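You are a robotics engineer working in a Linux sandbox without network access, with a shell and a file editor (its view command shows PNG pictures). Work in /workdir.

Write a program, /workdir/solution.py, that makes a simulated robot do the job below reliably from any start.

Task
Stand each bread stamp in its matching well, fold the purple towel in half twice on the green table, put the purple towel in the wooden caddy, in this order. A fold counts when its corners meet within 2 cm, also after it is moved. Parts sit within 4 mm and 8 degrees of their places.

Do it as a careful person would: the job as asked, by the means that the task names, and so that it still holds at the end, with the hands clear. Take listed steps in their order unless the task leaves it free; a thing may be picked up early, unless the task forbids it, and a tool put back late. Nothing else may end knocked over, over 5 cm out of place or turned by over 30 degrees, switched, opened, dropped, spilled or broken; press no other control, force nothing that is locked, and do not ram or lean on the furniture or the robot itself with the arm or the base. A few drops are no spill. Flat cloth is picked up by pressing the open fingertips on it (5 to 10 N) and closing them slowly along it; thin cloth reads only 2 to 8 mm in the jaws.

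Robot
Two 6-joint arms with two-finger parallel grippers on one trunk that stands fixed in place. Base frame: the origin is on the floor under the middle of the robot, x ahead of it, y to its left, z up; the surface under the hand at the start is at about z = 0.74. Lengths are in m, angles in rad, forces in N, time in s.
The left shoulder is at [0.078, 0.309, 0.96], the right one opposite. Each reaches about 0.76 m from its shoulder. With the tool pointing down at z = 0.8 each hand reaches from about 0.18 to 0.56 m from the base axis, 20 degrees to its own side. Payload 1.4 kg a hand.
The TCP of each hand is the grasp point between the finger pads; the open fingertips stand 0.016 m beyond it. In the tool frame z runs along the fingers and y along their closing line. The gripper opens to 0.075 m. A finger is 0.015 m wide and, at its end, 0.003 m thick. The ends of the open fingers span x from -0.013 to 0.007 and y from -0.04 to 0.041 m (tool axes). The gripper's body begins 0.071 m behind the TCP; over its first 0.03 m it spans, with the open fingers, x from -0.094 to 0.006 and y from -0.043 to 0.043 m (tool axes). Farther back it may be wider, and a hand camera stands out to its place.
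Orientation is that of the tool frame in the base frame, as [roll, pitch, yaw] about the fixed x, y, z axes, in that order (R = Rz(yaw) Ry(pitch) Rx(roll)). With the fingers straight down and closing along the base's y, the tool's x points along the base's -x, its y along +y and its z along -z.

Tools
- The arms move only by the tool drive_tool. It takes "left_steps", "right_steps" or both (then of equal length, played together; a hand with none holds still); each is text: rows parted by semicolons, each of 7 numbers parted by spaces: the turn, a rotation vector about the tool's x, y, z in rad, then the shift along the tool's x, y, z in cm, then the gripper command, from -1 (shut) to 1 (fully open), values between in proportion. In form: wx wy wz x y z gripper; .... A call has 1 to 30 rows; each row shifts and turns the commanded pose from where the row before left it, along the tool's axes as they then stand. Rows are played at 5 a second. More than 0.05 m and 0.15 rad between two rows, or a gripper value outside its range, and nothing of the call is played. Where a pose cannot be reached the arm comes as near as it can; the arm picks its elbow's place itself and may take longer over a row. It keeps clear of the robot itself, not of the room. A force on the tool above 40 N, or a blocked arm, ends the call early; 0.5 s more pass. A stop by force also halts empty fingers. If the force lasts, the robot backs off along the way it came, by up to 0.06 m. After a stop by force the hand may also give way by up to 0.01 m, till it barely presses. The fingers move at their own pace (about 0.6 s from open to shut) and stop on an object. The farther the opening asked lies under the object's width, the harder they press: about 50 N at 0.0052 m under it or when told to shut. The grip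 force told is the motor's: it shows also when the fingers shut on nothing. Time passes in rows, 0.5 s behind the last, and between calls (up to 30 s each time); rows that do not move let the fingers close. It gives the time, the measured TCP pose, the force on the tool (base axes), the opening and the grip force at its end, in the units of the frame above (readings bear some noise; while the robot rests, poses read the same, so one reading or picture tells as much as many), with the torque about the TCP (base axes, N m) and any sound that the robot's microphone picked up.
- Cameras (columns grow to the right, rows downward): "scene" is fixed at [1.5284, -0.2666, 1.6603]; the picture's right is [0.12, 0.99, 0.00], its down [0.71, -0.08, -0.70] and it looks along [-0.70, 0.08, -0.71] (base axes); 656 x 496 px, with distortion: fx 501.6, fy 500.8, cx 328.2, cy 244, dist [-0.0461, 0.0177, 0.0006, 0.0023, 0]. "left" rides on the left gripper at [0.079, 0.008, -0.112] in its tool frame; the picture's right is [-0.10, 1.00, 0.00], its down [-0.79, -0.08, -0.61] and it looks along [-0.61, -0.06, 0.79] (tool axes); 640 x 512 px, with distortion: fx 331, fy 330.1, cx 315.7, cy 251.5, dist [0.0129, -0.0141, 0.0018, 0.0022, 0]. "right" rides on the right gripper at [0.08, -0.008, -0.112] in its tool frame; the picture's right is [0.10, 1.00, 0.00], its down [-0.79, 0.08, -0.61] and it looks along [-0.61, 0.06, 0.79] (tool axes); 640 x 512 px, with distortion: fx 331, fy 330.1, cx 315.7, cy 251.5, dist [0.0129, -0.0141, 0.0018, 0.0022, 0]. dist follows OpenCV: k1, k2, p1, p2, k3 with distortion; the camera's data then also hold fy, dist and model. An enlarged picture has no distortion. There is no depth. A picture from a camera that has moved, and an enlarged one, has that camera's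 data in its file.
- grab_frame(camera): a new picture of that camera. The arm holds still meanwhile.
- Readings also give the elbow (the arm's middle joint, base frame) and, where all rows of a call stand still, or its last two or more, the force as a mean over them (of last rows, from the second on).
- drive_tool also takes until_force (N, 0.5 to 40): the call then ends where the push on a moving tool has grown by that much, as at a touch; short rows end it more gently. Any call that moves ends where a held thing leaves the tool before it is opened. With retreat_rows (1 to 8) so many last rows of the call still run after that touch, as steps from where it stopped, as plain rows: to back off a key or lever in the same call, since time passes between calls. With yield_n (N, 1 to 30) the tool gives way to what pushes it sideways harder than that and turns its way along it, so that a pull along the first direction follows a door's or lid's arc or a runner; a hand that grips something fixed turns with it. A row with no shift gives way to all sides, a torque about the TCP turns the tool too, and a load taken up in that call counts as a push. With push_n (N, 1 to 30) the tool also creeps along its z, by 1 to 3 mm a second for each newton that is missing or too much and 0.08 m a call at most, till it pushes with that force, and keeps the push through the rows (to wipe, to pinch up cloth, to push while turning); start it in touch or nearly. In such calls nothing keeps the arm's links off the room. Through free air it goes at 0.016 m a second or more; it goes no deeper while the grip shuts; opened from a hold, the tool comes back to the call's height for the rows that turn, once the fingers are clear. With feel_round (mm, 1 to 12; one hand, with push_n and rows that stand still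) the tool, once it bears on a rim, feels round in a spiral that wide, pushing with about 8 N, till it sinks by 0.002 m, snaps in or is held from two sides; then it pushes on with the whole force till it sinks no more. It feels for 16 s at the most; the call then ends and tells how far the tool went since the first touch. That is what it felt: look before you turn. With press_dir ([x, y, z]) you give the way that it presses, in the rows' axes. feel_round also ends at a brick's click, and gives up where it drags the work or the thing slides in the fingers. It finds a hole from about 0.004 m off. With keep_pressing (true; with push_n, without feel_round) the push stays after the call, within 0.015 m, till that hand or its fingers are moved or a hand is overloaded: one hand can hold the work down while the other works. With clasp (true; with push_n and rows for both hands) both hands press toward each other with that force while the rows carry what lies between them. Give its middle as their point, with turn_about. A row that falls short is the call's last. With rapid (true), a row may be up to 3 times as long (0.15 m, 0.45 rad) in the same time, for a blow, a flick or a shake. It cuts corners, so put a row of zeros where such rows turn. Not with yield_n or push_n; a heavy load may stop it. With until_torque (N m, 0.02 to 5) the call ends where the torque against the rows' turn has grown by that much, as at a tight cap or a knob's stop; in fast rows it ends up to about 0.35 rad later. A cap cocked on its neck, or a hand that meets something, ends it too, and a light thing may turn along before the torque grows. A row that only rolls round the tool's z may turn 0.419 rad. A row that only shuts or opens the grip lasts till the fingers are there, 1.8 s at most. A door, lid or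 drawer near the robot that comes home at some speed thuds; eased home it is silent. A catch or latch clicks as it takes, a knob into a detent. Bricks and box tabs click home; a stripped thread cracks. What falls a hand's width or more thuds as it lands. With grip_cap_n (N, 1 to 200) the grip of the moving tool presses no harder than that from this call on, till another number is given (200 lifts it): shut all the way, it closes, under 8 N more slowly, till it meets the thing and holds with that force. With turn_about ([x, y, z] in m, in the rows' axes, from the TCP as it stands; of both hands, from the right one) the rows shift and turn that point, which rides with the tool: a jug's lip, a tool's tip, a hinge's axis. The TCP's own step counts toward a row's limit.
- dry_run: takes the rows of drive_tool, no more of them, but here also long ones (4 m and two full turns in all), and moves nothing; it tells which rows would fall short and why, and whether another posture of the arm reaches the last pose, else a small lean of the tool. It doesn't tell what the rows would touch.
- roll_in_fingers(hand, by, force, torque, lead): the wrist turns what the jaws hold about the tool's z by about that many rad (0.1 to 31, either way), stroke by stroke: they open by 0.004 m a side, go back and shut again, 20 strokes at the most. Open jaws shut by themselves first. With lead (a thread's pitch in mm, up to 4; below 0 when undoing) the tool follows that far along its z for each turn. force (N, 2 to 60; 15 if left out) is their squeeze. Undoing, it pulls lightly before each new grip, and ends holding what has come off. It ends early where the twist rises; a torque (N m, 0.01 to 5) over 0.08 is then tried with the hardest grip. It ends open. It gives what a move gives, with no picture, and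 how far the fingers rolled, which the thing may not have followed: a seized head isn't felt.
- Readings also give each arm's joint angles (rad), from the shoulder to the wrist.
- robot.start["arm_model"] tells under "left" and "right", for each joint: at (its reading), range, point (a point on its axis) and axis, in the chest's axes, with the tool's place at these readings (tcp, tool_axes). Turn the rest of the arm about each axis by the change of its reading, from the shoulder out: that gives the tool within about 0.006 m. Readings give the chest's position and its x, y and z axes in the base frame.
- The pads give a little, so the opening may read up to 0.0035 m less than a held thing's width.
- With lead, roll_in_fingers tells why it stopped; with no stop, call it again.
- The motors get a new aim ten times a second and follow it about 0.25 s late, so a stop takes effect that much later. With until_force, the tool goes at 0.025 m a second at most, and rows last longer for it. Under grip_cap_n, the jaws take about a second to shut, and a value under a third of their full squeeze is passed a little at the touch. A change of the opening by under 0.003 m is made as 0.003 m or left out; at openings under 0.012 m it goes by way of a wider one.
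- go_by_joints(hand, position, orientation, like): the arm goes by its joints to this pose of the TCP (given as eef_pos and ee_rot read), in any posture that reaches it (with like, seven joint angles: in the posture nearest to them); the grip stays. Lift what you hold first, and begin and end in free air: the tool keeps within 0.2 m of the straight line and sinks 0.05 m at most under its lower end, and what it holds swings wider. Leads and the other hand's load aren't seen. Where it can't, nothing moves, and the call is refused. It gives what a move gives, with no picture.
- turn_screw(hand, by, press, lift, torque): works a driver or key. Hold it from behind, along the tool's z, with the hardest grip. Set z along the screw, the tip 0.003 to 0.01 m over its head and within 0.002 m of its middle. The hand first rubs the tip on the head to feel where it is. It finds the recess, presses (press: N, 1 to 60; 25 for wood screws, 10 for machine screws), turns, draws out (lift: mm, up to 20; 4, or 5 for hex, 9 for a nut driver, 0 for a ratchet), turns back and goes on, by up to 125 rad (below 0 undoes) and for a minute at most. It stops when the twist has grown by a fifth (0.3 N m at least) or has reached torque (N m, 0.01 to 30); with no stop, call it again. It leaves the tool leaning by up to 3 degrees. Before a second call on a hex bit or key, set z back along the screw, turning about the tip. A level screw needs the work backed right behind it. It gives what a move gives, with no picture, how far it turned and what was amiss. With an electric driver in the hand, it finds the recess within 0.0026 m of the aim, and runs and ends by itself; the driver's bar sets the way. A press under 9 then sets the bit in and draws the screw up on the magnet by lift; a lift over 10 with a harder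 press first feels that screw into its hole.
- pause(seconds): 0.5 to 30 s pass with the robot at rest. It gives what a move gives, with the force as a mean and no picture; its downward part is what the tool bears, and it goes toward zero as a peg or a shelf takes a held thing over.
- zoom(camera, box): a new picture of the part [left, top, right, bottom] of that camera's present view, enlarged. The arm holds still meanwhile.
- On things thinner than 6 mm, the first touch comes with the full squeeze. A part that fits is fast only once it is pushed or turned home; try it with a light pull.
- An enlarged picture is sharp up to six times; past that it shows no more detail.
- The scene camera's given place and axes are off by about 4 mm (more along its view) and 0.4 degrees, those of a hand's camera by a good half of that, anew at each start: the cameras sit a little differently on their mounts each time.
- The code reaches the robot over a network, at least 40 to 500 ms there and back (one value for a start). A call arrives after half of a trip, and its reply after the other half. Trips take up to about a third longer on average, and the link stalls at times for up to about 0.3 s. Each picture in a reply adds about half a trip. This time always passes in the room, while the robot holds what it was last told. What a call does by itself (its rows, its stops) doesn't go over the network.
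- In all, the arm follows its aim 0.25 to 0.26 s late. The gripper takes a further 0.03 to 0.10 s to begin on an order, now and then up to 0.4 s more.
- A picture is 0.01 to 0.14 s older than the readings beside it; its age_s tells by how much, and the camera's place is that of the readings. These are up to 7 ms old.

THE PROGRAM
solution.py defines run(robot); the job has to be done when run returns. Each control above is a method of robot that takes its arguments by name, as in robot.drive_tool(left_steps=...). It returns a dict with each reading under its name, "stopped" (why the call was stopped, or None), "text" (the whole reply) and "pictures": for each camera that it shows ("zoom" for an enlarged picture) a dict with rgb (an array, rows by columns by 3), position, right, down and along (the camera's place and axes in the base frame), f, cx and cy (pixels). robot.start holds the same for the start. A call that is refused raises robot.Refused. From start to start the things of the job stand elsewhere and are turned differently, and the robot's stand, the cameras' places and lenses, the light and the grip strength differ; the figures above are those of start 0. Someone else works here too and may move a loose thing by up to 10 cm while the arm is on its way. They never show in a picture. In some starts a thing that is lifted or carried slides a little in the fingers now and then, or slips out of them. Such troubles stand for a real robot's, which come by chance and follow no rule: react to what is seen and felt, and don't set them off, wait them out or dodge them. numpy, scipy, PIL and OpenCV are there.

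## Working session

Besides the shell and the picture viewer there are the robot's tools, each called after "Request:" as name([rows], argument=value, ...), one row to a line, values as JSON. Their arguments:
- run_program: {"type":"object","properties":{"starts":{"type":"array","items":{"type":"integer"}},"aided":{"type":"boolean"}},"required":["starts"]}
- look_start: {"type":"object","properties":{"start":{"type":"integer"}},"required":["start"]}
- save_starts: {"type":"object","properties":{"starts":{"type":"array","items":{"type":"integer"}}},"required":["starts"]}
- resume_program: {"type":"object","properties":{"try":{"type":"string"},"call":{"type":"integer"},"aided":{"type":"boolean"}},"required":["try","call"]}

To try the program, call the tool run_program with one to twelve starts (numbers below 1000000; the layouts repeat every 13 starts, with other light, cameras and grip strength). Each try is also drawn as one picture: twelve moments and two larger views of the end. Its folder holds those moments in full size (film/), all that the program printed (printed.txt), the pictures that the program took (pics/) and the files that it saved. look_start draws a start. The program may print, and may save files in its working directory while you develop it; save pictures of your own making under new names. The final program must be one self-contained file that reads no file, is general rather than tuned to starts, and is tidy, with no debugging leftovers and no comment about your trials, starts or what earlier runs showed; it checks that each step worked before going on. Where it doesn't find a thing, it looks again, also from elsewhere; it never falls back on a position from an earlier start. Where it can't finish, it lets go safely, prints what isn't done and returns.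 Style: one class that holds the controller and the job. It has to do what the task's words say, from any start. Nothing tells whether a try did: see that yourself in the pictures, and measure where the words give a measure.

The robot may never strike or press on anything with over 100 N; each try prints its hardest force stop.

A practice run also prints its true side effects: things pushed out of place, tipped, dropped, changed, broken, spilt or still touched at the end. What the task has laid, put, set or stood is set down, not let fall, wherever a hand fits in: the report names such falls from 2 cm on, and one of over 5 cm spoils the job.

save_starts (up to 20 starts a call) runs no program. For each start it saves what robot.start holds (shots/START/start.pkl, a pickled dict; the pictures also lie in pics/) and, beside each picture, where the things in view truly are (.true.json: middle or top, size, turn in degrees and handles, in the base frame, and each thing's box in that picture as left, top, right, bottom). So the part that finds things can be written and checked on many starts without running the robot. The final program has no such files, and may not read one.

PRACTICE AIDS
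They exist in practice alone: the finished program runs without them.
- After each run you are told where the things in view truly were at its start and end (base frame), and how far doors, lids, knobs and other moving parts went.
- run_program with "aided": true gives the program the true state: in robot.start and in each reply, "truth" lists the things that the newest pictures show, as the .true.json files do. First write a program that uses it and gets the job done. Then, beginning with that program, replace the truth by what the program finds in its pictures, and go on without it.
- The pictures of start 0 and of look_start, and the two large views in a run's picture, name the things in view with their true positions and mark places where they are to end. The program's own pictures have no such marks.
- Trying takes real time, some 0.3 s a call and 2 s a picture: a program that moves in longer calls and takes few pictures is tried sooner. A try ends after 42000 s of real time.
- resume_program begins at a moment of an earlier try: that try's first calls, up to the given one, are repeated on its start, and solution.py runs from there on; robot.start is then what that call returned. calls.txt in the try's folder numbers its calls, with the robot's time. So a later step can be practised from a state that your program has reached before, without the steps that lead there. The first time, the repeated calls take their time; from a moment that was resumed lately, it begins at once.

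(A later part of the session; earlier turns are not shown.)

```bash
cd /workdir && cat src/a_stamps.py src/a_clear.py src/b_job.py
```

```text
# ---------------------------------------------------------------- finding the stamps

def axes_along(way):
    """The least turn that takes z to this direction."""
    normal = np.cross(Z, way)
    return turn(normal / (np.linalg.norm(normal) + 1e-12) * np.arccos(np.clip(way[2], -1, 1)))


def lowest_point(kind, ways):
    """How far above its origin a stamp ends downward, for these directions from its head to its handle."""
    radius, along = stamp_profile(kind).T
    return (along * ways[..., 2:] - radius * np.hypot(ways[..., :1], ways[..., 1:2])).min(-1)


def resting_way(kind, angle):
    """The direction from head to handle of a stamp that lies flat."""
    return unit(level(angle) - (HEAD_RADIUS[kind] - 0.0124) / 0.06 * Z)


def stamp_likeness(views, kind, origins, ways):
    """How well the views' colours suit a stamp at each of these origins and directions."""
    r, total = HEAD_RADIUS[kind], 0
    band = np.array([[0.022, r * np.sin(angle), r * np.cos(angle)] for angle in np.linspace(-1, 1, 5)])
    wood = np.array([[0.031, 0, 0.6 * r], [0.045, 0, 0], [0.06, 0, 0], [0.075, 0.008, 0], [0.075, -0.008, 0], [0.087, 0, 0]])
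    beside = np.array([[0.055, 0.017, 0], [0.055, -0.017, 0], [0.08, 0.018, 0], [0.08, -0.018, 0], [0.102, 0, 0],
                       [0.02, r + 0.005, 0], [0.02, -r - 0.005, 0]])
    for view in views:
        side = unit(np.cross(ways, view.t - origins))
        frames = np.stack([ways, side, np.cross(side, ways)], 1)
        banded, wooden, clear = (project(view, origins[:, None] + points @ frames) for points in (band, wood, beside))
        banded = (chance_at(view, kind, banded).mean(1) - 0.5 * chance_at(view, kind, np.hstack([wooden[:, 1:], clear])).mean(1)).clip(0)
        wooden = (chance_at(view, WOOD, wooden) + 0.5 * chance_at(view, YELLOW, wooden) - 0.3 * chance_at(view, BOARD, wooden)).clip(0, 1)
        total += (0.1 + banded) * wooden.mean(1) ** 2 * (1.3 - chance_at(view, WOOD, clear).mean(1))
    return total


def stamp_guesses(views, kind, others, allowed):
    """Likely poses of a stamp: its band is put on streaks of its colour, and its handle every way that it can rest."""
    ways = [Z] + [resting_way(kind, angle) for angle in np.arange(0, 6.2, 0.2)]
    ways = np.array(ways + [turn(tilt * level(angle)) @ Z for tilt in (0.35, 1.3, 1.9) for angle in np.arange(0, 6.2, 0.4 / np.sin(tilt))])
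    origins, guesses = [], []
    for view in views:
        streak = (cv2.blur(view.chance[kind], (3, 3)) - cv2.blur(view.chance[kind], (17, 17)))[::2, ::2]
        pixels = 2.0 * np.argwhere(streak > 0.12)[np.argsort(-streak[streak > 0.12]), ::-1]
        pixels = pixels[allowed(on_level(view, pixels, TABLE_Z + 0.025))]
        _, colour, owner = cast(view, pixels, others)
        pixels = pixels[(colour != kind) & ~np.isin(owner, [i for i, body in enumerate(others) if not len(body.boxes)])][:300]
        sight = unit(rays(view, pixels))[:, None]
        front = 0.022 * ways + HEAD_RADIUS[kind] * unit(np.cross(ways, np.cross(ways, sight)))
        for floor in TABLE_Z + np.array([0, 0.01]):
            depth = (floor - lowest_point(kind, ways) + front[..., 2] - view.t[2]) / sight[..., 2]
            origins.append((view.t + depth[..., None] * sight - front).reshape(-1, 3))
    origins = np.vstack(origins)
    ways = np.tile(ways, (len(origins) // len(ways), 1))
    scores = stamp_likeness(views, kind, origins, ways) * allowed(origins + 0.06 * ways) * np.where(ways[:, 2] == 1, 1.2, 1)
    while len(guesses) < 6 and scores.max(initial=0) > 0.3 * max([score for score, _ in guesses], default=0.05):
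        origin, way = origins[scores.argmax()], ways[scores.argmax()]
        guesses.append((scores.max(), stamp_body(kind, axes_along(way), origin)))
        scores *= (np.linalg.norm(origins - origin, axis=1) > 0.012) | (ways @ way < 0.95)
    return [stamp for _, stamp in guesses]


def align_stamp(views, stamp, others, reaches, shift=0.004, spin=0.1):
    """Moves a stamp to where the views show it, as far as is likely for these spreads of its shift and its turn."""
    axes, middle = stamp.R, placed(stamp, 0.05 * Z)

    def put(values):
        stamp.R = turn(values[3:]) @ axes
        stamp.t = middle + values[:3] - 0.05 * stamp.R[:, 2]

    return align(views, stamp, put, np.zeros(6), np.r_[shift * np.ones(3), spin * np.ones(3)], reaches, others)


def let_rest(views, stamp, others):
    """Makes a stamp that nearly stands or lies flat do so exactly, on what is under it."""
    middle, way = placed(stamp, 0.05 * Z), stamp.R[:, 2]
    floor = TABLE_Z + max([body.boxes[0, 5] for body in others if len(body.boxes) and covers(body, stamp.t + 0.02 * way)], default=0)
    for wanted in (Z, resting_way(stamp.kind, heading(way))):
        if wanted @ way > 0.993 and abs(stamp.t[2] + lowest_point(stamp.kind, way) - floor) < 0.007:
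            stamp.R, stamp.t = axes_along(wanted), flat(middle - 0.05 * wanted) + (floor - TABLE_Z - lowest_point(stamp.kind, wanted)) * Z
            align_stamp(views, stamp, others, (5, 2), [0.005, 0.005, 1e-6], [1e-5, 1e-5, 0.1])


def score_stamp(views, stamp, others, reaches):
    """Fits a stamp to the views; returns how well its outline and its colours then suit them."""
    share = align_stamp(views, stamp, others, reaches).share
    return share * stamp_likeness(views, stamp.kind, stamp.t[None], stamp.R[None, :, 2])[0]


def find_stamp(views, kind, others, allowed):
    """The stamp of this kind that suits the views best, with its score."""
    guesses = stamp_guesses(views, kind, others, allowed)
    for stamp in guesses:
        stamp.score = score_stamp(views, stamp, others, (6, 4, 2))
    return max(guesses, key=lambda stamp: stamp.score, default=Record(score=0))


# ---------------------------------------------------------------- keeping clear

def hand_points(opening):
    """Points on the fingers, the gripper's body and the camera, in the tool's frame."""
    points = []
    for z, back, thickness in FINGER_SECTIONS:
        for x, y in product(np.linspace(back, 0.008, int((0.008 - back) / 0.013) + 2), opening / 2 + np.array([0, thickness])):
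            points += [(x, y, z), (x, -y, z)]
    points += product(np.linspace(-0.094, 0.006, 8), np.linspace(-0.043, 0.043, 6), [-0.071])
    points += product((-0.094, 0.006), np.linspace(-0.043, 0.043, 6), [-0.087])
    points += product(np.linspace(-0.015, 0.07, 8), (-0.008, 0.008), [-0.117])
    points += [(x, y, z) for x, z in ((0.073, -0.12), (0.092, -0.107), (0.103, -0.124)) for y in (-0.02, -0.007, 0.007, 0.02)]
    return np.array(points)


def stamp_points(stamp):
    """Points on a stamp's surface."""
    rings = [[radius * level(angle) + along * Z for angle in np.arange(12) * np.pi / 6] for radius, along in stamp_profile(stamp.kind)]
    return placed(stamp, np.vstack([rings[i] for i in (1, 3, 6, 8, 10)]))


def gaps(points, bodies):
    """Roughly how far points stay from the table and from these bodies, up to 2 cm."""
    gap = np.minimum(points[..., 2] - TABLE_Z, 0.02)
    for body in bodies:
        near = points[..., 2] < body.t[2] + (0.05 if len(body.boxes) else 0.115)
        local = (points[near] - body.t) @ body.R
        if len(body.boxes):
            found = np.maximum(body.boxes[:, :3] - local[:, None], local[:, None] - body.boxes[:, 3:6]).max(2).min(1)
        else:
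            radius, along = stamp_profile(body.kind)[1:-1].T
            found = np.maximum(np.hypot(*local.T[:2]) - np.interp(local[:, 2], along, radius), abs(local[:, 2] - 0.046) - 0.046)
        gap[near] = np.minimum(gap[near], found)
    return gap


def hand_gaps(positions, axes, opening, bodies):
    """How far the hand stays from everything at each pose; its fingertips may come down to what a thing lies on."""
    points = hand_points(opening)
    return gaps(positions[:, None] + points @ axes.transpose(0, 2, 1) + 0.01 * (points[:, 2:] > -0.015) * Z, bodies).min(1)


def backing(axes):
    """The way along which the open fingers leave a stamp, and come to it."""
    return unit(Z - axes[..., 2])

# ---------------------------------------------------------------- the controller and the job

class Job:
    def __init__(self, robot):
        self.robot, self.reading = robot, robot.start
        self.error = {hand: np.zeros(15) for hand in SIDE}
        self.aim = {hand: self.read_pose(hand) for hand in SIDE}
        self.goal = {hand: Step(*self.aim[hand], FULL_OPENING, 0.0) for hand in SIDE}
        self.trim = {hand: np.zeros(6) for hand in SIDE}
        self.scene_fix = np.eye(3), np.zeros(3)
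        self.overview = self.caddy = self.board = self.table_corner = self.held = self.loop = None
        self.stamps = {}

    # ---- moving

    def read_pose(self, hand):
        return np.array(self.reading[hand + "_eef_pos"]), Rotation.from_euler("xyz", self.reading[hand + "_ee_rot"]).as_matrix()

    def width(self, hand):
        return self.reading[hand + "_width"]

    def true_pose(self, hand, q):
        """Where the tool truly is when the joints read these angles."""
        position, axes = pose_of(hand, q + self.error[hand][JOINTS])
        return position + self.error[hand][BASE], axes

    def joints(self, hand, position, axes):
        """What the joints read when the tool truly is at this pose."""
        return joints_of(hand, position - self.error[hand][BASE], axes, self.error[hand][JOINTS])[0]

    def pose(self, hand):
        """Where the tool truly is."""
        return self.true_pose(hand, joints_of(hand, *self.read_pose(hand))[0])

    def room(self, hand, position, axes):
        """The room to the limits of reach at a true pose; below 0 the pose can't be reached."""
        return joints_of(hand, position - self.error[hand][BASE], axes, self.error[hand][JOINTS])[1]

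    def drive(self, plans, pace=0.045, **options):
        """Leads one hand or both through lists of steps; returns why the robot stopped, or None."""
        rows = {hand: [self.goal[hand]] for hand in plans}
        for stage in zip(*plans.values()):
            count = 1
            for hand, wish in zip(plans, stage):
                start = rows[hand][-1]
                end = start._replace(**{name: value for name, value in wish._asdict().items() if value is not None})
                rows[hand].append(end)
                count = max(count, wish.rows or 1, np.linalg.norm(end.position - start.position) / pace + abs(end.push - start.push) / 4,
                            np.linalg.norm(turn_between(start.axes, end.axes)) / 0.135 + abs(end.push - start.push) / 7)
            for row in rows.values():
                row[-1:] = [between(*row[-2:], part) for part in np.linspace(0, 1, int(np.ceil(count)) + 1)[1:]]
        for hand, row in rows.items():
            if min(self.room(hand, step.position, step.axes) for step in row[1:]) < -0.02:
                raise Trouble(f"the {hand} hand can't reach that far")
        for first in range(1, len(row), 30):
            steps = {hand + "_steps": ";".join(self.row_to(hand, step) for step in row[first:first + 30]) for hand, row in rows.items()}
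            self.reading = self.robot.drive_tool(**steps, **options)
            stop = self.reading["stopped"] or ("out of reach" if "out of reach" in self.reading["text"] else None)
            if stop:
                for hand in plans:
                    self.take_over(hand)
                return stop
        return None

    def lead(self, plans, pace=0.045):
        """Drives through steps that nothing should stop."""
        stop = self.drive(plans, pace)
        if stop:
            raise Trouble(f"a hand was stopped: {stop}")

    def row_to(self, hand, step):
        """The row that leads on to a step. To push down, the soft joints are aimed as far past it as they will yield."""
        q = self.joints(hand, step.position, step.axes) + self.trim[hand]
        if step.push:
            heights = np.array([fingertips(*self.true_pose(hand, q + 1e-4 * one))[2] for one in np.eye(7, 6)])
            q = q - step.push * (heights[:6] - heights[6]) / 1e-4 / JOINT_STIFFNESS
        (position, axes), (old_position, old_axes) = pose_of(hand, q), self.aim[hand]
        self.aim[hand], self.goal[hand] = (position, axes), step
        row = *turn_between(old_axes, axes), *(100 * (position - old_position) @ old_axes), 2 * step.opening / FULL_OPENING - 1
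        return " ".join(f"{value:.5f}" for value in row)

    def take_over(self, hand):
        """Goes on from where the tool is, as the robot does after a stop."""
        self.aim[hand], self.trim[hand] = self.read_pose(hand), np.zeros(6)
        self.goal[hand] = Step(*self.pose(hand), self.goal[hand].opening, 0.0)

    def sweep(self, hand, start, end, count=None):
        """Steps that lead from one step to another by even turns of the joints."""
        first, last = self.joints(hand, *start[:2]), self.joints(hand, *end[:2])
        count = count or int(abs(last - first).max() / 0.25) + 1
        return [Step(*self.true_pose(hand, q), end.opening, end.push) for q in np.linspace(first, last, count + 1)[1:]]

    def swing(self, targets):
        """Sweeps of equal length that lead each hand to its target."""
        count = max(len(self.sweep(hand, self.goal[hand], target)) for hand, target in targets.items())
        return {hand: self.sweep(hand, self.goal[hand], target, count) for hand, target in targets.items()}

    def rest_pose(self, hand):
        position = np.array([0.24, 0.42 * SIDE[hand], 1.06])
        return position, tool_axes(heading(position - shoulder(hand)), 0.3)

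    def park(self, *hands):
        self.drive(self.swing({hand: Step(*self.rest_pose(hand), FULL_OPENING) for hand in hands}))

    # ---- looking

    def scene_view(self, point=None, width=None):
        """A picture from the scene camera: all of it, or enlarged to this width around a point."""
        if point is None:
            picture = self.robot.grab_frame(camera="scene")["pictures"]["scene"]
        else:
            size = np.array(self.overview.image.shape[1::-1])
            half = np.minimum(width * self.overview.K[0, 0] / np.linalg.norm(point - self.overview.t) / 2, size[0] / 2) * size / size[0]
            middle = np.clip(project(self.overview, point), half, size - half)
            picture = self.robot.zoom(camera="scene", box=[int(value) for value in (*(middle - half), *(middle + half))])["pictures"]["zoom"]
        view = make_view(picture)
        view.R, view.t = self.scene_fix[0] @ view.R, view.t + self.scene_fix[1]
        if point is None:
            self.overview = view
        return view

    def hand_view(self, hand):
        view = make_view(self.robot.grab_frame(camera=hand)["pictures"][hand])
        position, axes = self.read_pose(hand)
        view.hand, view.joints = hand, joints_of(hand, position, axes)[0]
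        view.mount = axes.T @ view.R, (view.t - position) @ axes
        view.R, view.t = self.hand_camera(view)
        return view

    def mounted(self, view):
        """The true axes and place, in the tool's frame, of the camera that took a hand's picture."""
        (axes, origin), error = view.mount, self.error[view.hand]
        return axes @ turn(error[CAMERA_TURN]), origin + axes @ error[CAMERA_SHIFT]

    def hand_camera(self, view):
        (position, axes), (mount_axes, mount_origin) = self.true_pose(view.hand, view.joints), self.mounted(view)
        return axes @ mount_axes, position + axes @ mount_origin

    def look_at(self, hand, point, distance, tilt=0.0, roll=0.0, swerve=0.0):
        """A hand's picture that has the point in the part that the fingers leave free."""
        for swerve, tilt, distance in product(swerve * np.linspace(1, 0, 6), np.arange(tilt, 1.2, 0.1), distance + np.arange(3) * 0.05):
            axes = tool_axes(heading(point - shoulder(hand)) + swerve, tilt, roll)
            position = point - axes @ (distance * np.array([-0.34, 0, 0.94]) + [0.079, 0, -0.112])
            if position[2] > TABLE_Z + 0.15 and self.room(hand, position, axes) > 0.08:
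                self.drive({hand: self.swing({hand: Step(position, axes, FULL_OPENING)})[hand] + [Step(rows=1)]})
                return self.hand_view(hand)
        raise Trouble(f"the {hand} hand has no view of {point.round(2)}")

    # ---- calibration

    def find_caddy(self):
        """Finds the caddy with the scene camera; returns the enlarged view of it."""
        axes, origin = find_rectangle(self.scene_view(), (WOOD, WHITE), (0.145, 0.14), TABLE_Z + 0.015)
        view, fits = self.scene_view(origin, 0.62), []
        for quarter in range(4):
            caddy = caddy_body(axes @ turn(quarter * np.pi / 2 * Z), origin)
            caddy.t = on_level(view, project(view, origin) + best_shift(view, caddy, 24)[0], TABLE_Z)
            align_flat([view], caddy, (14, 8, 4))
            fits.append((best_shift(view, caddy, 0)[1], caddy))
        score, self.caddy = max(fits, key=lambda fit: fit[0])
        if score < 0.45:
            raise Trouble("the caddy was not found")
        align_flat([view], self.caddy, (3, 2))
        return view

    def calibrate(self):
        """Finds the errors of both arms and of the scene camera, and the caddy's place, from views of the caddy."""
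        self.park(*SIDE)
        scene, sightings, finger_ends = self.find_caddy(), [], []
        for hand in (RIGHT, LEFT):
            views = [self.hand_view(hand)]
            for distance, tilt, roll in ((0.36, 0.0, 0.0), (0.3, 0.5, 0.8), (0.32, 0.4, -0.8)):
                views.append(self.look_at(hand, placed(self.caddy, 0.03 * Y), distance, tilt, roll))
                fit = align_camera(views[-1], self.caddy, 50)
                if fit.share > 0.5 and fit.count > 250:
                    spread = np.linalg.inv(fit.certainty) + np.diag(np.repeat([0.002, 0.0006], 3) ** 2)
                    sightings.append((views[-1], np.linalg.cholesky(np.linalg.inv(spread)).T))
                    self.fit_errors(sightings, finger_ends)
            pixels = fingertip_pixels(views)
            finger_ends += [(views[0], pixels)] * (pixels is not None)
            self.park(hand)
        if min(sum(view.hand == hand for view, _ in sightings) for hand in SIDE) < 2:
            raise Trouble("the hands' cameras don't see the caddy well")
        axes, origin = scene.R, scene.t
        shift, spin = self.fit_errors(sightings, finger_ends)
        self.caddy.R, self.caddy.t = spin @ self.caddy.R, self.caddy.t + shift
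        align_camera(scene, self.caddy, 50, (0.01, 0.012))
        self.scene_fix = scene.R @ axes.T @ self.scene_fix[0], scene.t - origin + self.scene_fix[1]
        self.table_corner = near_right_corner(self.scene_view(), self.caddy.t)

    def fit_errors(self, sightings, finger_ends):
        """Fits the arms' errors to where the hands' cameras saw the caddy and their own fingers.

        Returns the shift and the turn of the caddy that go with them.
        """
        def residuals(values):
            self.error = {LEFT: values[:15], RIGHT: values[15:30]}
            shift, spin = np.array([*values[30:32], 0]), turn(values[32] * Z)
            misses = [values / np.r_[ERROR_SPREAD, ERROR_SPREAD, 0.015, 0.015, 0.006]]
            for hand in SIDE:  # pointing down ahead of its shoulder, a hand is within millimetres of where it reads
                ahead = shoulder(hand) + [0.34, 0, -0.11]
                misses.append((self.true_pose(hand, joints_of(hand, ahead, tool_axes(0, 0))[0])[0] - ahead) / 0.004)
            for view, weight in sightings:
                axes, origin = self.hand_camera(view)
                misses.append(weight @ np.r_[turn_between(spin @ view.R, axes), origin - spin @ (view.t - self.caddy.t) - self.caddy.t - shift])
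            for view, pixels in finger_ends:
                axes, origin = self.mounted(view)
                misses.append((project(Record(K=view.K, R=axes, t=origin), FINGER_ENDS) - pixels).ravel() / 0.5)
            return np.concatenate(misses)

        solution = least_squares(residuals, np.zeros(33), x_scale=0.01, loss="soft_l1", f_scale=2)
        self.fit_log = solution
        residuals(solution.x)
        for hand in SIDE:
            self.goal[hand] = Step(*self.true_pose(hand, joints_of(hand, *self.aim[hand])[0]), *self.goal[hand][2:])
        return np.array([*solution.x[30:32], 0]), turn(solution.x[32] * Z)
```

```bash
cd /workdir && cat src/c_a_stamps.py src/c_b_stamps.py
```

```text
    # ---- planning the moves of the stamps

    def bodies(self, without=None):
        return [self.caddy, self.board] + [stamp for kind, stamp in self.stamps.items() if kind != without]

    def well(self, kind):
        return placed(self.caddy, WELLS[kind])

    def in_well(self, stamp):
        miss = stamp.t - self.well(stamp.kind)
        return np.hypot(*miss[:2]) < 0.008 and abs(miss[2]) < 0.008 and stamp.R[2, 2] > 0.985

    def pose_costs(self, positions, axes, opening, bodies):
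        """How tight, in reach and in space, these poses of the left hand are, along with the ways to and from them."""
        shifts = 0 * Z, 0.03 * Z, 0.03 * backing(axes), HOVER * backing(axes)
        room, gap = np.min([self.room(LEFT, positions + shift, axes) for shift in shifts], 0), np.full(len(axes), 0.02)
        for shift in shifts:
            open_ = (room > 0.03) & (gap > 0.003)
            gap[open_] = np.minimum(gap[open_], hand_gaps((positions + shift)[open_], axes[open_], opening, bodies))
        return np.where((room > 0.03) & (gap > 0.003), 4 * (0.25 - room).clip(0) + 150 * (0.011 - gap).clip(0), np.inf)

    def grasps(self, stamp):
        """The ways to take a stamp, cheapest first: of each sort, tilt and side the best. A firm one suits to stand it up."""
        way, stands = stamp.R[:, 2], stamp.R[2, 2] > 0.7
        angles = np.array(list(product(np.radians(np.arange(-35, 65, 3)), np.arange(36) * np.pi / 18)))
        level_axes = np.array([tool_axes(heading(way) + azimuth, tilt) for tilt, azimuth in angles])
        sorts = [(0, 0.066, 0, 0, 0.048, True)]  # cost, place along the stamp and along the fingers, roll about the stamp, opening, firm
        if not stands:
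            wide = min(FULL_OPENING, 2 * HEAD_RADIUS[stamp.kind] + 0.02)
            sorts += [(0.3, 0.052, 0, 0, 0.048, True), (0.3, 0.066, 0, 0, 0.07, False), (1, 0.018, 0, 0, wide, False)]
            sorts += [(cost, along, 0.007, roll, wide, False) for cost, along in ((2, 0.018), (4, 0.011)) for roll in (0, 0.4, -0.4)]
        floor, found = stamp.t[2] + lowest_point(stamp.kind, way), []
        for cost, along, depth, roll, opening, firm in sorts:
            axes = (axes_along(way) if stands else turn(roll * way)) @ level_axes
            positions, skew = placed(stamp, along * Z) - axes @ [-0.003 + 0.7 * depth, 0, depth], abs(np.arcsin(axes[:, :, 1] @ way))
            lowest = floor + 0.002 - 0.016 * axes[:, 2, 2] + abs(axes[:, 2, :2]) @ [0.008, opening / 2]
            positions[:, 2] = np.maximum(positions[:, 2], lowest)
            some = np.flatnonzero(skew < (0.01 if firm else 0.9 if along > 0.03 else 0.4))
            slant = np.arccos(-axes[some, :, 2] @ way) if firm and not stands else angles[some, 0]
            costs = cost + 2 * skew[some] + 0.8 * abs(slant - 0.35) + self.pose_costs(positions[some], axes[some], opening, self.bodies())
            groups = angles[some, 0] + 10 * (not stands) * (np.cos(angles[some, 1]) > 0)
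            for group in set(groups[costs < np.inf]):
                best = np.where(groups == group, costs, np.inf).argmin()
                found.append(Record(cost=costs[best], step=Step(positions[some[best]], axes[some[best]], opening), firm=firm, along=along))
        return sorted(found, key=lambda grasp: grasp.cost)

    def placings(self, stamp, step, goals, upright):
        """The cheapest ways to set a stamp, held as by this step, on one of the goals: standing, or else lying."""
        way = stamp.R[:, 2]
        wanted = Z if upright else resting_way(stamp.kind, heading(way))
        spins = np.array([turn(angle * Z) for angle in np.arange(-18, 18) * np.pi / 18] * len(goals))
        turns, goals = spins @ axes_along(wanted) @ axes_along(way).T, np.repeat(goals, 36, 0)
        origins = goals - 0.046 * turns @ way * [1, 1, 0] - lowest_point(stamp.kind, wanted) * Z
        positions, axes = origins + turns @ (step.position - stamp.t), turns @ step.axes
        costs = self.pose_costs(positions, axes, step.opening, self.bodies(stamp.kind))
        costs += 0.15 * abs(self.joints(LEFT, positions, axes) - self.joints(LEFT, *step[:2])).max(1)
        if not upright:  # lying across the way from the shoulder, and not far from it, a stamp is easily stood up
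            out = goals - flat(shoulder(LEFT))
            costs += 10 * abs(np.linalg.norm(out, axis=1) - 0.42) + abs((unit(out) * (turns @ way)).sum(1))
        return [Record(cost=costs[i], step=Step(positions[i], axes[i], 0.0), goal=goals[i], stamp=stamp_body(stamp.kind, turns[i] @ stamp.R, origins[i]))
                for i in np.argsort(costs)[:6] if costs[i] < np.inf]

    def free_spots(self, kind):
        """Places on the table, left of the caddy, with room for a stamp and the hand."""
        spots = table_grid(self.table_corner + [0.22, TABLE_LENGTH - 0.25, 0], (0.15, 0.18), 0.03, 0).reshape(-1, 3)
        rings = spots[:, None] + np.array([reach * level(angle) + height * Z for reach in (0, 0.025, 0.05) for angle in range(6) for height in (0.008, 0.02)])
        spots = spots[gaps(rings, self.bodies(kind)).min(1) > 0.006]
        return spots[np.argsort(abs(np.linalg.norm(spots - flat(shoulder(LEFT)), axis=1) - 0.42))[:12]]

    def standing_move(self, stamp, goals):
        """The cheapest move that stands a stamp on one of the goals, or None."""
        best = None
        for grasp in self.grasps(stamp):
            if grasp.firm and (best is None or grasp.cost < best.cost):
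                for placing in self.placings(stamp, grasp.step, goals, True)[:1]:
                    if best is None or grasp.cost + placing.cost < best.cost:
                        best = Record(cost=grasp.cost + placing.cost, stamp=stamp, grasp=grasp, goals=placing.goal[None], upright=True)
        return best

    def fetching_move(self, stamp, spots):
        """The move that lays a stamp where it can best be stood up, or None."""
        choices = [(grasp.cost + placing.cost, grasp, placing) for grasp in self.grasps(stamp)[:8]
                   for placing in self.placings(stamp, grasp.step, spots, False)[:1]]
        for cost, grasp, placing in sorted(choices, key=lambda choice: choice[0]):
            return Record(cost=cost, stamp=stamp, grasp=grasp, goals=spots, upright=False)
        return None

    def move_for(self, stamp, stage):
        """A stamp's move into its well (stage 0), to stand on the table (1) or to lie within easy reach (2)."""
        goals = self.free_spots(stamp.kind) if stage else self.well(stamp.kind)[None]
        move = len(goals) and (self.fetching_move if stage == 2 else self.standing_move)(stamp, goals)
        if move:
            move.stage = stage
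            move.cost += 2 * stage - 0.15 * stamp.kind
        return move

    def next_move(self, stamps):
        """The best move among these stamps; the far wells come first, as nearer stamps would hide them."""
        moves = []
        for stage in range(3):
            if min([move.cost for move in moves], default=np.inf) > 2 * stage:
                moves += filter(None, [self.move_for(stamp, stage) for stamp in stamps if stage < 2 or stamp.R[2, 2] <= 0.7])
        if not moves:
            raise Trouble("there is no way to take the " + " or the ".join(STAMP_NAMES[stamp.kind] for stamp in stamps) + " stamp")
        return min(moves, key=lambda move: move.cost)

    # ---- handling the stamps

    def follow_caddy(self, scene):
        """Follows the caddy, and the stamps in it, to where a view from the scene camera shows it; returns how far that is."""
        old, moved, seated = self.caddy, Record(**vars(self.caddy)), self.seated()
        shift, score = best_shift(scene, moved, 60, seated)
        if score > 1.2 * best_shift(scene, moved, 2, seated)[1]:
            moved.t = on_level(scene, project(scene, moved.t) + shift, TABLE_Z)
        fit = align_flat([scene], moved, others=seated)
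        self.note(caddy_share=fit.share, moved=moved.t - self.caddy.t, shift=shift, score=score)
        if fit.share < 0.35:
            self.find_caddy()
        elif np.linalg.norm(moved.t - old.t) > 0.002:
            self.caddy = moved
        self.stamps.update({stamp.kind: self.in_its_well(stamp.kind) for stamp in seated})
        return np.linalg.norm(self.caddy.t - old.t)

    def in_its_well(self, kind):
        return stamp_body(kind, np.eye(3), self.well(kind))

    def seated(self):
        return [stamp for stamp in self.stamps.values() if self.in_well(stamp)]

    def survey(self):
        """Finds the caddy, the board and every stamp, looking from more sides while one is missing."""
        middle, seated = placed(self.caddy, np.array([0.04, 0.17, 0.03])), [stamp.kind for stamp in self.seated()]
        views = [self.scene_view(middle, 0.78)]
        self.follow_caddy(views[0])
        self.stamps, self.board = {}, board_body(*find_rectangle(views[0], (BOARD, WHITE, WOOD), (0.16, 0.04), TABLE_Z + 0.01, [self.caddy]))
        align_flat(views, self.board, others=[self.caddy])

        def on_table(points):
            return (points[:, 0] > self.table_corner[0] - 0.02) & (abs(points - middle) < [0.38, 0.4, 1]).all(1)

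        def beside_caddy(points):
            return on_table(points) & ~covers(self.caddy, points)

        for point, swerve, allowed in ((self.board.t - 0.04 * Y, 1.2, beside_caddy), (self.well(WHITE), 1.2, on_table), (middle, -0.6, on_table)):
            views.append(self.look_at(LEFT, flat(point) + 0.03 * Z, 0.36, 0.4, swerve=swerve))
            self.fix_view(views[-1], [self.in_its_well(kind) for kind in seated])
            for kind in (RED, BLUE, GREEN, WHITE, YELLOW):
                if kind not in self.stamps:
                    at_home = self.in_its_well(kind)
                    score = score_stamp(views, at_home, self.bodies(), (3, 2)) + 0.1 * (kind in seated)
                    stamp = find_stamp(views, kind, self.bodies(), allowed)
                    self.note(kind=kind, score=stamp.score, seated=score, off=at_home.t - self.well(kind))
                    if score > max(0.12, 0.5 * stamp.score) and self.in_well(at_home):
                        self.stamps[kind] = self.in_its_well(kind)
                    elif stamp.score > 0.3:
                        let_rest(views, stamp, self.bodies())
                        self.stamps[kind] = stamp
            if len(self.stamps) == len(WELLS):
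                break

    def fix_view(self, view, others=()):
        """Corrects the camera of a hand's picture by the caddy; returns whether that is seen well enough."""
        axes, origin = view.R, view.t
        fit = align_camera(view, self.caddy, 12, (0.015, 0.003), others)
        self.note(caddy=fit.share, count=fit.count, values=fit.values)
        if fit.share < 0.5 or fit.count < 100:
            view.R, view.t = axes, origin
        return view.t is not origin

    def go(self, *steps, pace=0.035):
        self.lead({LEFT: steps}, pace)

    def settle(self, step, back, within):
        """Brings the tool to a step from a little way back, till it truly rests there.

        The soft joints stop short by their friction, but alike each time that they come the same way.
        """
        for tries in range(4):
            self.go(step._replace(position=step.position + back, rows=2), step, pace=0.015)
            (position, axes), goal = self.pose(LEFT), self.goal[LEFT]
            miss = (position - goal.position) * [1, 1, 0.4]
            if tries == 3 or np.linalg.norm(miss) + 0.05 * np.linalg.norm(turn_between(axes, goal.axes)) < within:
                return
            self.trim[LEFT] = self.trim[LEFT] + (0.9 - 0.15 * tries) * (self.joints(LEFT, *goal[:2]) - self.joints(LEFT, position, axes)).clip(-0.04, 0.04)

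    def raised(self, step, rise, hand=LEFT):
        """The step moved up, and toward the shoulder as far as the arm's reach asks for."""
        inward = unit(flat(shoulder(hand)) - flat(step.position))
        positions = step.position + rise * (Z + np.arange(0, 2, 0.1)[:, None] * inward)
        return step._replace(position=positions[(self.room(hand, positions, step.axes) > 0.02).argmax()])

    def travel(self, hand, end):
        """Leads a hand, with the stamp that it may hold, to a step by the lowest way that keeps clear."""
        self.trim[hand], start = np.zeros(6), self.goal[hand]
        end = end._replace(opening=start.opening if end.opening is None else end.opening, push=0.0)
        bodies, routes = self.bodies(self.held and self.held.kind), []
        for top in min(start.position[2], end.position[2]) + np.arange(0.01, 0.2, 0.02):
            up, down = (self.raised(step, max(0, top - step.position[2]), hand) for step in (start, end))
            corners = [start, up, *self.sweep(hand, up, down), end]
            poses = [between(*pair, part) for pair in zip(corners, corners[1:]) for part in np.linspace(0, 1, 7)[1:]]
            positions, axes = np.array([pose.position for pose in poses]), np.array([pose.axes for pose in poses])
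            gap = hand_gaps(positions, axes, end.opening if self.held is None else self.width(hand), bodies)
            if self.held:
                gap = np.minimum(gap, gaps(positions[:, None] + stamp_points(self.held) @ axes.transpose(0, 2, 1), bodies).min(1))
            away = np.minimum(*(np.linalg.norm(positions - step.position, axis=1) for step in (start, end)))
            lack = (np.minimum(0.014, 0.3 * away) - gap).max() + 10 * max(0, -self.room(hand, positions, axes).min())
            routes.append((max(lack, 0) + 0.001 * top, corners))
            if lack <= 0:
                break
        self.note(routes=len(routes), lack=lack)
        self.lead({hand: min(routes, key=lambda route: route[0])[1][1:]}, 0.028 if self.held else 0.04)

    def see_held(self, view):
        """Notes how the stamp sits in the hand, from a picture; returns it as it hangs in the room."""
        pose, others, fits = self.pose(LEFT), self.bodies(self.held.kind), []
        for swing, slide in product((0, 0.2, -0.2, 0.45, -0.45), (0, 0.008, -0.008, 0.017)):
            stamp = carried(self.held, HAND, (pose[0], pose[1] @ turn(swing * Y)))
            stamp.t = stamp.t - slide * stamp.R[:, 2]
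            fit = align_stamp([view], stamp, others, (10, 5, 3, 2), 0.002, 0.1)
            fits.append((fit.share * (fit.count > 25) - 0.1 * abs(swing) - 3 * abs(slide), stamp))
            if fits[0][0] > 0.4:
                break
        share, stamp = max(fits, key=lambda fit: fit[0])
        self.note(held=share, first=fits[0][0], count=fit.count)
        if share < 0.2 or self.width(LEFT) < 0.012:
            raise Trouble(f"the {STAMP_NAMES[stamp.kind]} stamp is not seen in the hand")
        self.held = carried(stamp, pose, HAND)
        return stamp

    def take(self, stamp, grasp):
        """Looks at a stamp from close by, grips it where it is now and lifts it."""
        step, others = grasp.step, self.bodies(stamp.kind)
        self.travel(LEFT, step._replace(position=step.position + HOVER * backing(step.axes)))
        view, seen = self.hand_view(LEFT), stamp_body(stamp.kind, stamp.R, stamp.t)
        seen.t = seen.t + view.R[:, :2] @ best_shift(view, seen, 20, others)[0] / view.K[0, 0] * np.linalg.norm(seen.t - view.t)
        fit = align_stamp([view], seen, others, (6, 4, 2), 0.002, [0.01, 0.01, 0.05])
        self.note(seen=fit.share, count=fit.count, shift=seen.t - stamp.t, way=seen.R[:, 2])
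        if fit.share < 0.35 or seen.R[:, 2] @ stamp.R[:, 2] < 0.97:
            raise Trouble(f"the {STAMP_NAMES[stamp.kind]} stamp is not where it was")
        self.stamps[stamp.kind] = seen
        spin = turn(np.cross(stamp.R[:, 2], seen.R[:, 2]))
        position, axes = seen.t + spin @ (step.position - stamp.t), spin @ step.axes
        self.settle(Step(position + 0.012 * backing(axes), axes), 0.03 * backing(axes), 0.003)
        self.go(Step(position - 0.002 * Z))
        self.held = carried(seen, self.pose(LEFT), HAND)
        self.held.t[1] -= placed(self.held, grasp.along * Z)[1]
        self.go(Step(opening=0.0), Step(rows=1))
        if self.width(LEFT) < 0.012:
            self.held = None
            raise Trouble(f"the fingers missed the {STAMP_NAMES[stamp.kind]} stamp")
        self.trim[LEFT] = np.zeros(6)
        self.go(self.raised(self.goal[LEFT], 0.035), pace=0.018)

    def put(self, goals, upright, opening):
        """Carries the stamp over one of the goals, aims it there by the hand's picture and sets it down."""
        stamp = self.see_held(self.hand_view(LEFT)) if upright else carried(self.held, HAND, self.pose(LEFT))
        placings = self.placings(stamp, Step(*self.pose(LEFT), opening), goals, upright)
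        if not placings:
            raise Trouble(f"the {STAMP_NAMES[stamp.kind]} stamp sits badly in the hand")
        step, goal, into_well = placings[0].step, placings[0].goal, covers(self.caddy, placings[0].goal)
        rise = 0.023 if into_well else 0.008
        self.travel(LEFT, self.raised(step, rise + 0.012))
        for _ in range(5):
            position, axes = self.pose(LEFT)
            if upright:
                view, up = self.hand_view(LEFT), Z
                stamp = self.see_held(view)
                if into_well:
                    goal, up = self.see_well(view, stamp)
                spin = turn(np.cross(stamp.R[:, 2], up))
                step = Step(goal + spin @ (position - stamp.t), spin @ axes)
                self.note(fix=step.position + rise * Z - position, spin=turn_between(axes, step.axes))
            self.settle(step._replace(position=step.position + rise * Z), 0.02 * Z, 0.0013 if into_well else 0.004)
            if np.linalg.norm(turn_between(axes, step.axes)) < 0.12:
                self.go(Step(step.position + 0.004 * Z), Step(step.position - 0.004 * Z), pace=0.008)
                self.note(over=self.pose(LEFT)[0] - step.position)
                if self.pose(LEFT)[0][2] < step.position[2] + 0.007:
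                    return self.release(opening)
                self.go(self.raised(step, rise + 0.015))
        raise Trouble(f"the {STAMP_NAMES[stamp.kind]} stamp does not go down at its place")

    def see_well(self, view, stamp):
        """The bottom of a stamp's well and the way up from it, as seen from the hand that holds the stamp."""
        fixed = Record(**vars(view))
        if not self.fix_view(fixed, [stamp, *self.bodies(stamp.kind)[1:]]):
            raise Trouble("the caddy is not where it was")
        caddy = carried(self.caddy, (fixed.t, fixed.R), (view.t, view.R))
        return placed(caddy, WELLS[stamp.kind]), caddy.R[:, 2]

    def release(self, opening):
        """Lets go of the stamp, backs off and checks that it stays as it was set."""
        stamp, (position, axes) = carried(self.held, HAND, self.pose(LEFT)), self.goal[LEFT][:2]
        kind, into_well = stamp.kind, np.linalg.norm(stamp.t - self.well(stamp.kind)) < 0.015
        self.stamps[kind], self.held = self.in_its_well(kind) if into_well else stamp, None
        self.go(Step(opening=opening), Step(position + 0.03 * backing(axes)), Step(position + HOVER * backing(axes)), pace=0.018)
        view, stamp, others = self.hand_view(LEFT), Record(**vars(self.stamps[kind])), self.bodies(kind)
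        if into_well:
            self.fix_view(view, self.bodies()[1:])
        fit = align_stamp([view], stamp, others, (10, 5, 3, 2), 0.002, 0.05)
        self.note(left=fit.share, count=fit.count, values=fit.values, well=stamp.t - self.well(kind))
        if fit.share < 0.35 or into_well and not self.in_well(stamp):
            raise Trouble(f"the {STAMP_NAMES[kind]} stamp did not stay as it was set")
        if not into_well:
            let_rest([view], stamp, others)
            self.stamps[kind] = stamp

    def clear_left_hand(self):
        """Sets down what the left hand may still hold, opens it and lifts it clear."""
        for upright in (True, False):
            if self.held and self.width(LEFT) > 0.012:
                with suppress(Trouble):
                    self.put(self.free_spots(self.held.kind), upright, 0.06)
        if self.held and self.width(LEFT) > 0.012:
            height = stamp_points(carried(self.held, HAND, self.pose(LEFT)))[:, 2].min() - TABLE_Z
            with suppress(Trouble):
                self.drive({LEFT: [Step(self.goal[LEFT].position - height * Z)]}, until_force=8)
        self.held, self.trim[LEFT], step = None, np.zeros(6), self.goal[LEFT]
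        steps = [Step(opening=max(0.048, step.opening))]
        if step.position[2] < TABLE_Z + 0.12:
            step = self.raised(step._replace(position=step.position - 0.025 * step.axes[:, 2], opening=None, push=0.0), 0.025)
            steps += [step, self.raised(step, max(0, TABLE_Z + 0.19 - step.position[2]))]
        with suppress(Trouble):
            self.drive({LEFT: steps}, 0.025)

    def stand_stamps(self):
        """Brings every stamp into its well, and looks at all of them again after a mishap and at the end."""
        for _ in range(4):
            try:
                self.survey()
                if len(self.seated()) == len(WELLS):
                    return self.park(LEFT)
                for _ in range(12):
                    waiting = [stamp for stamp in self.stamps.values() if not self.in_well(stamp)]
                    if waiting:
                        move = self.next_move(waiting)
                        self.take(move.stamp, move.grasp)
                        self.put(move.goals, move.upright, move.grasp.step.opening)
            except Trouble as trouble:
                print(f"Looking again: {trouble}.")
            self.clear_left_hand()
        raise Trouble("not every stamp stands in its well")
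```

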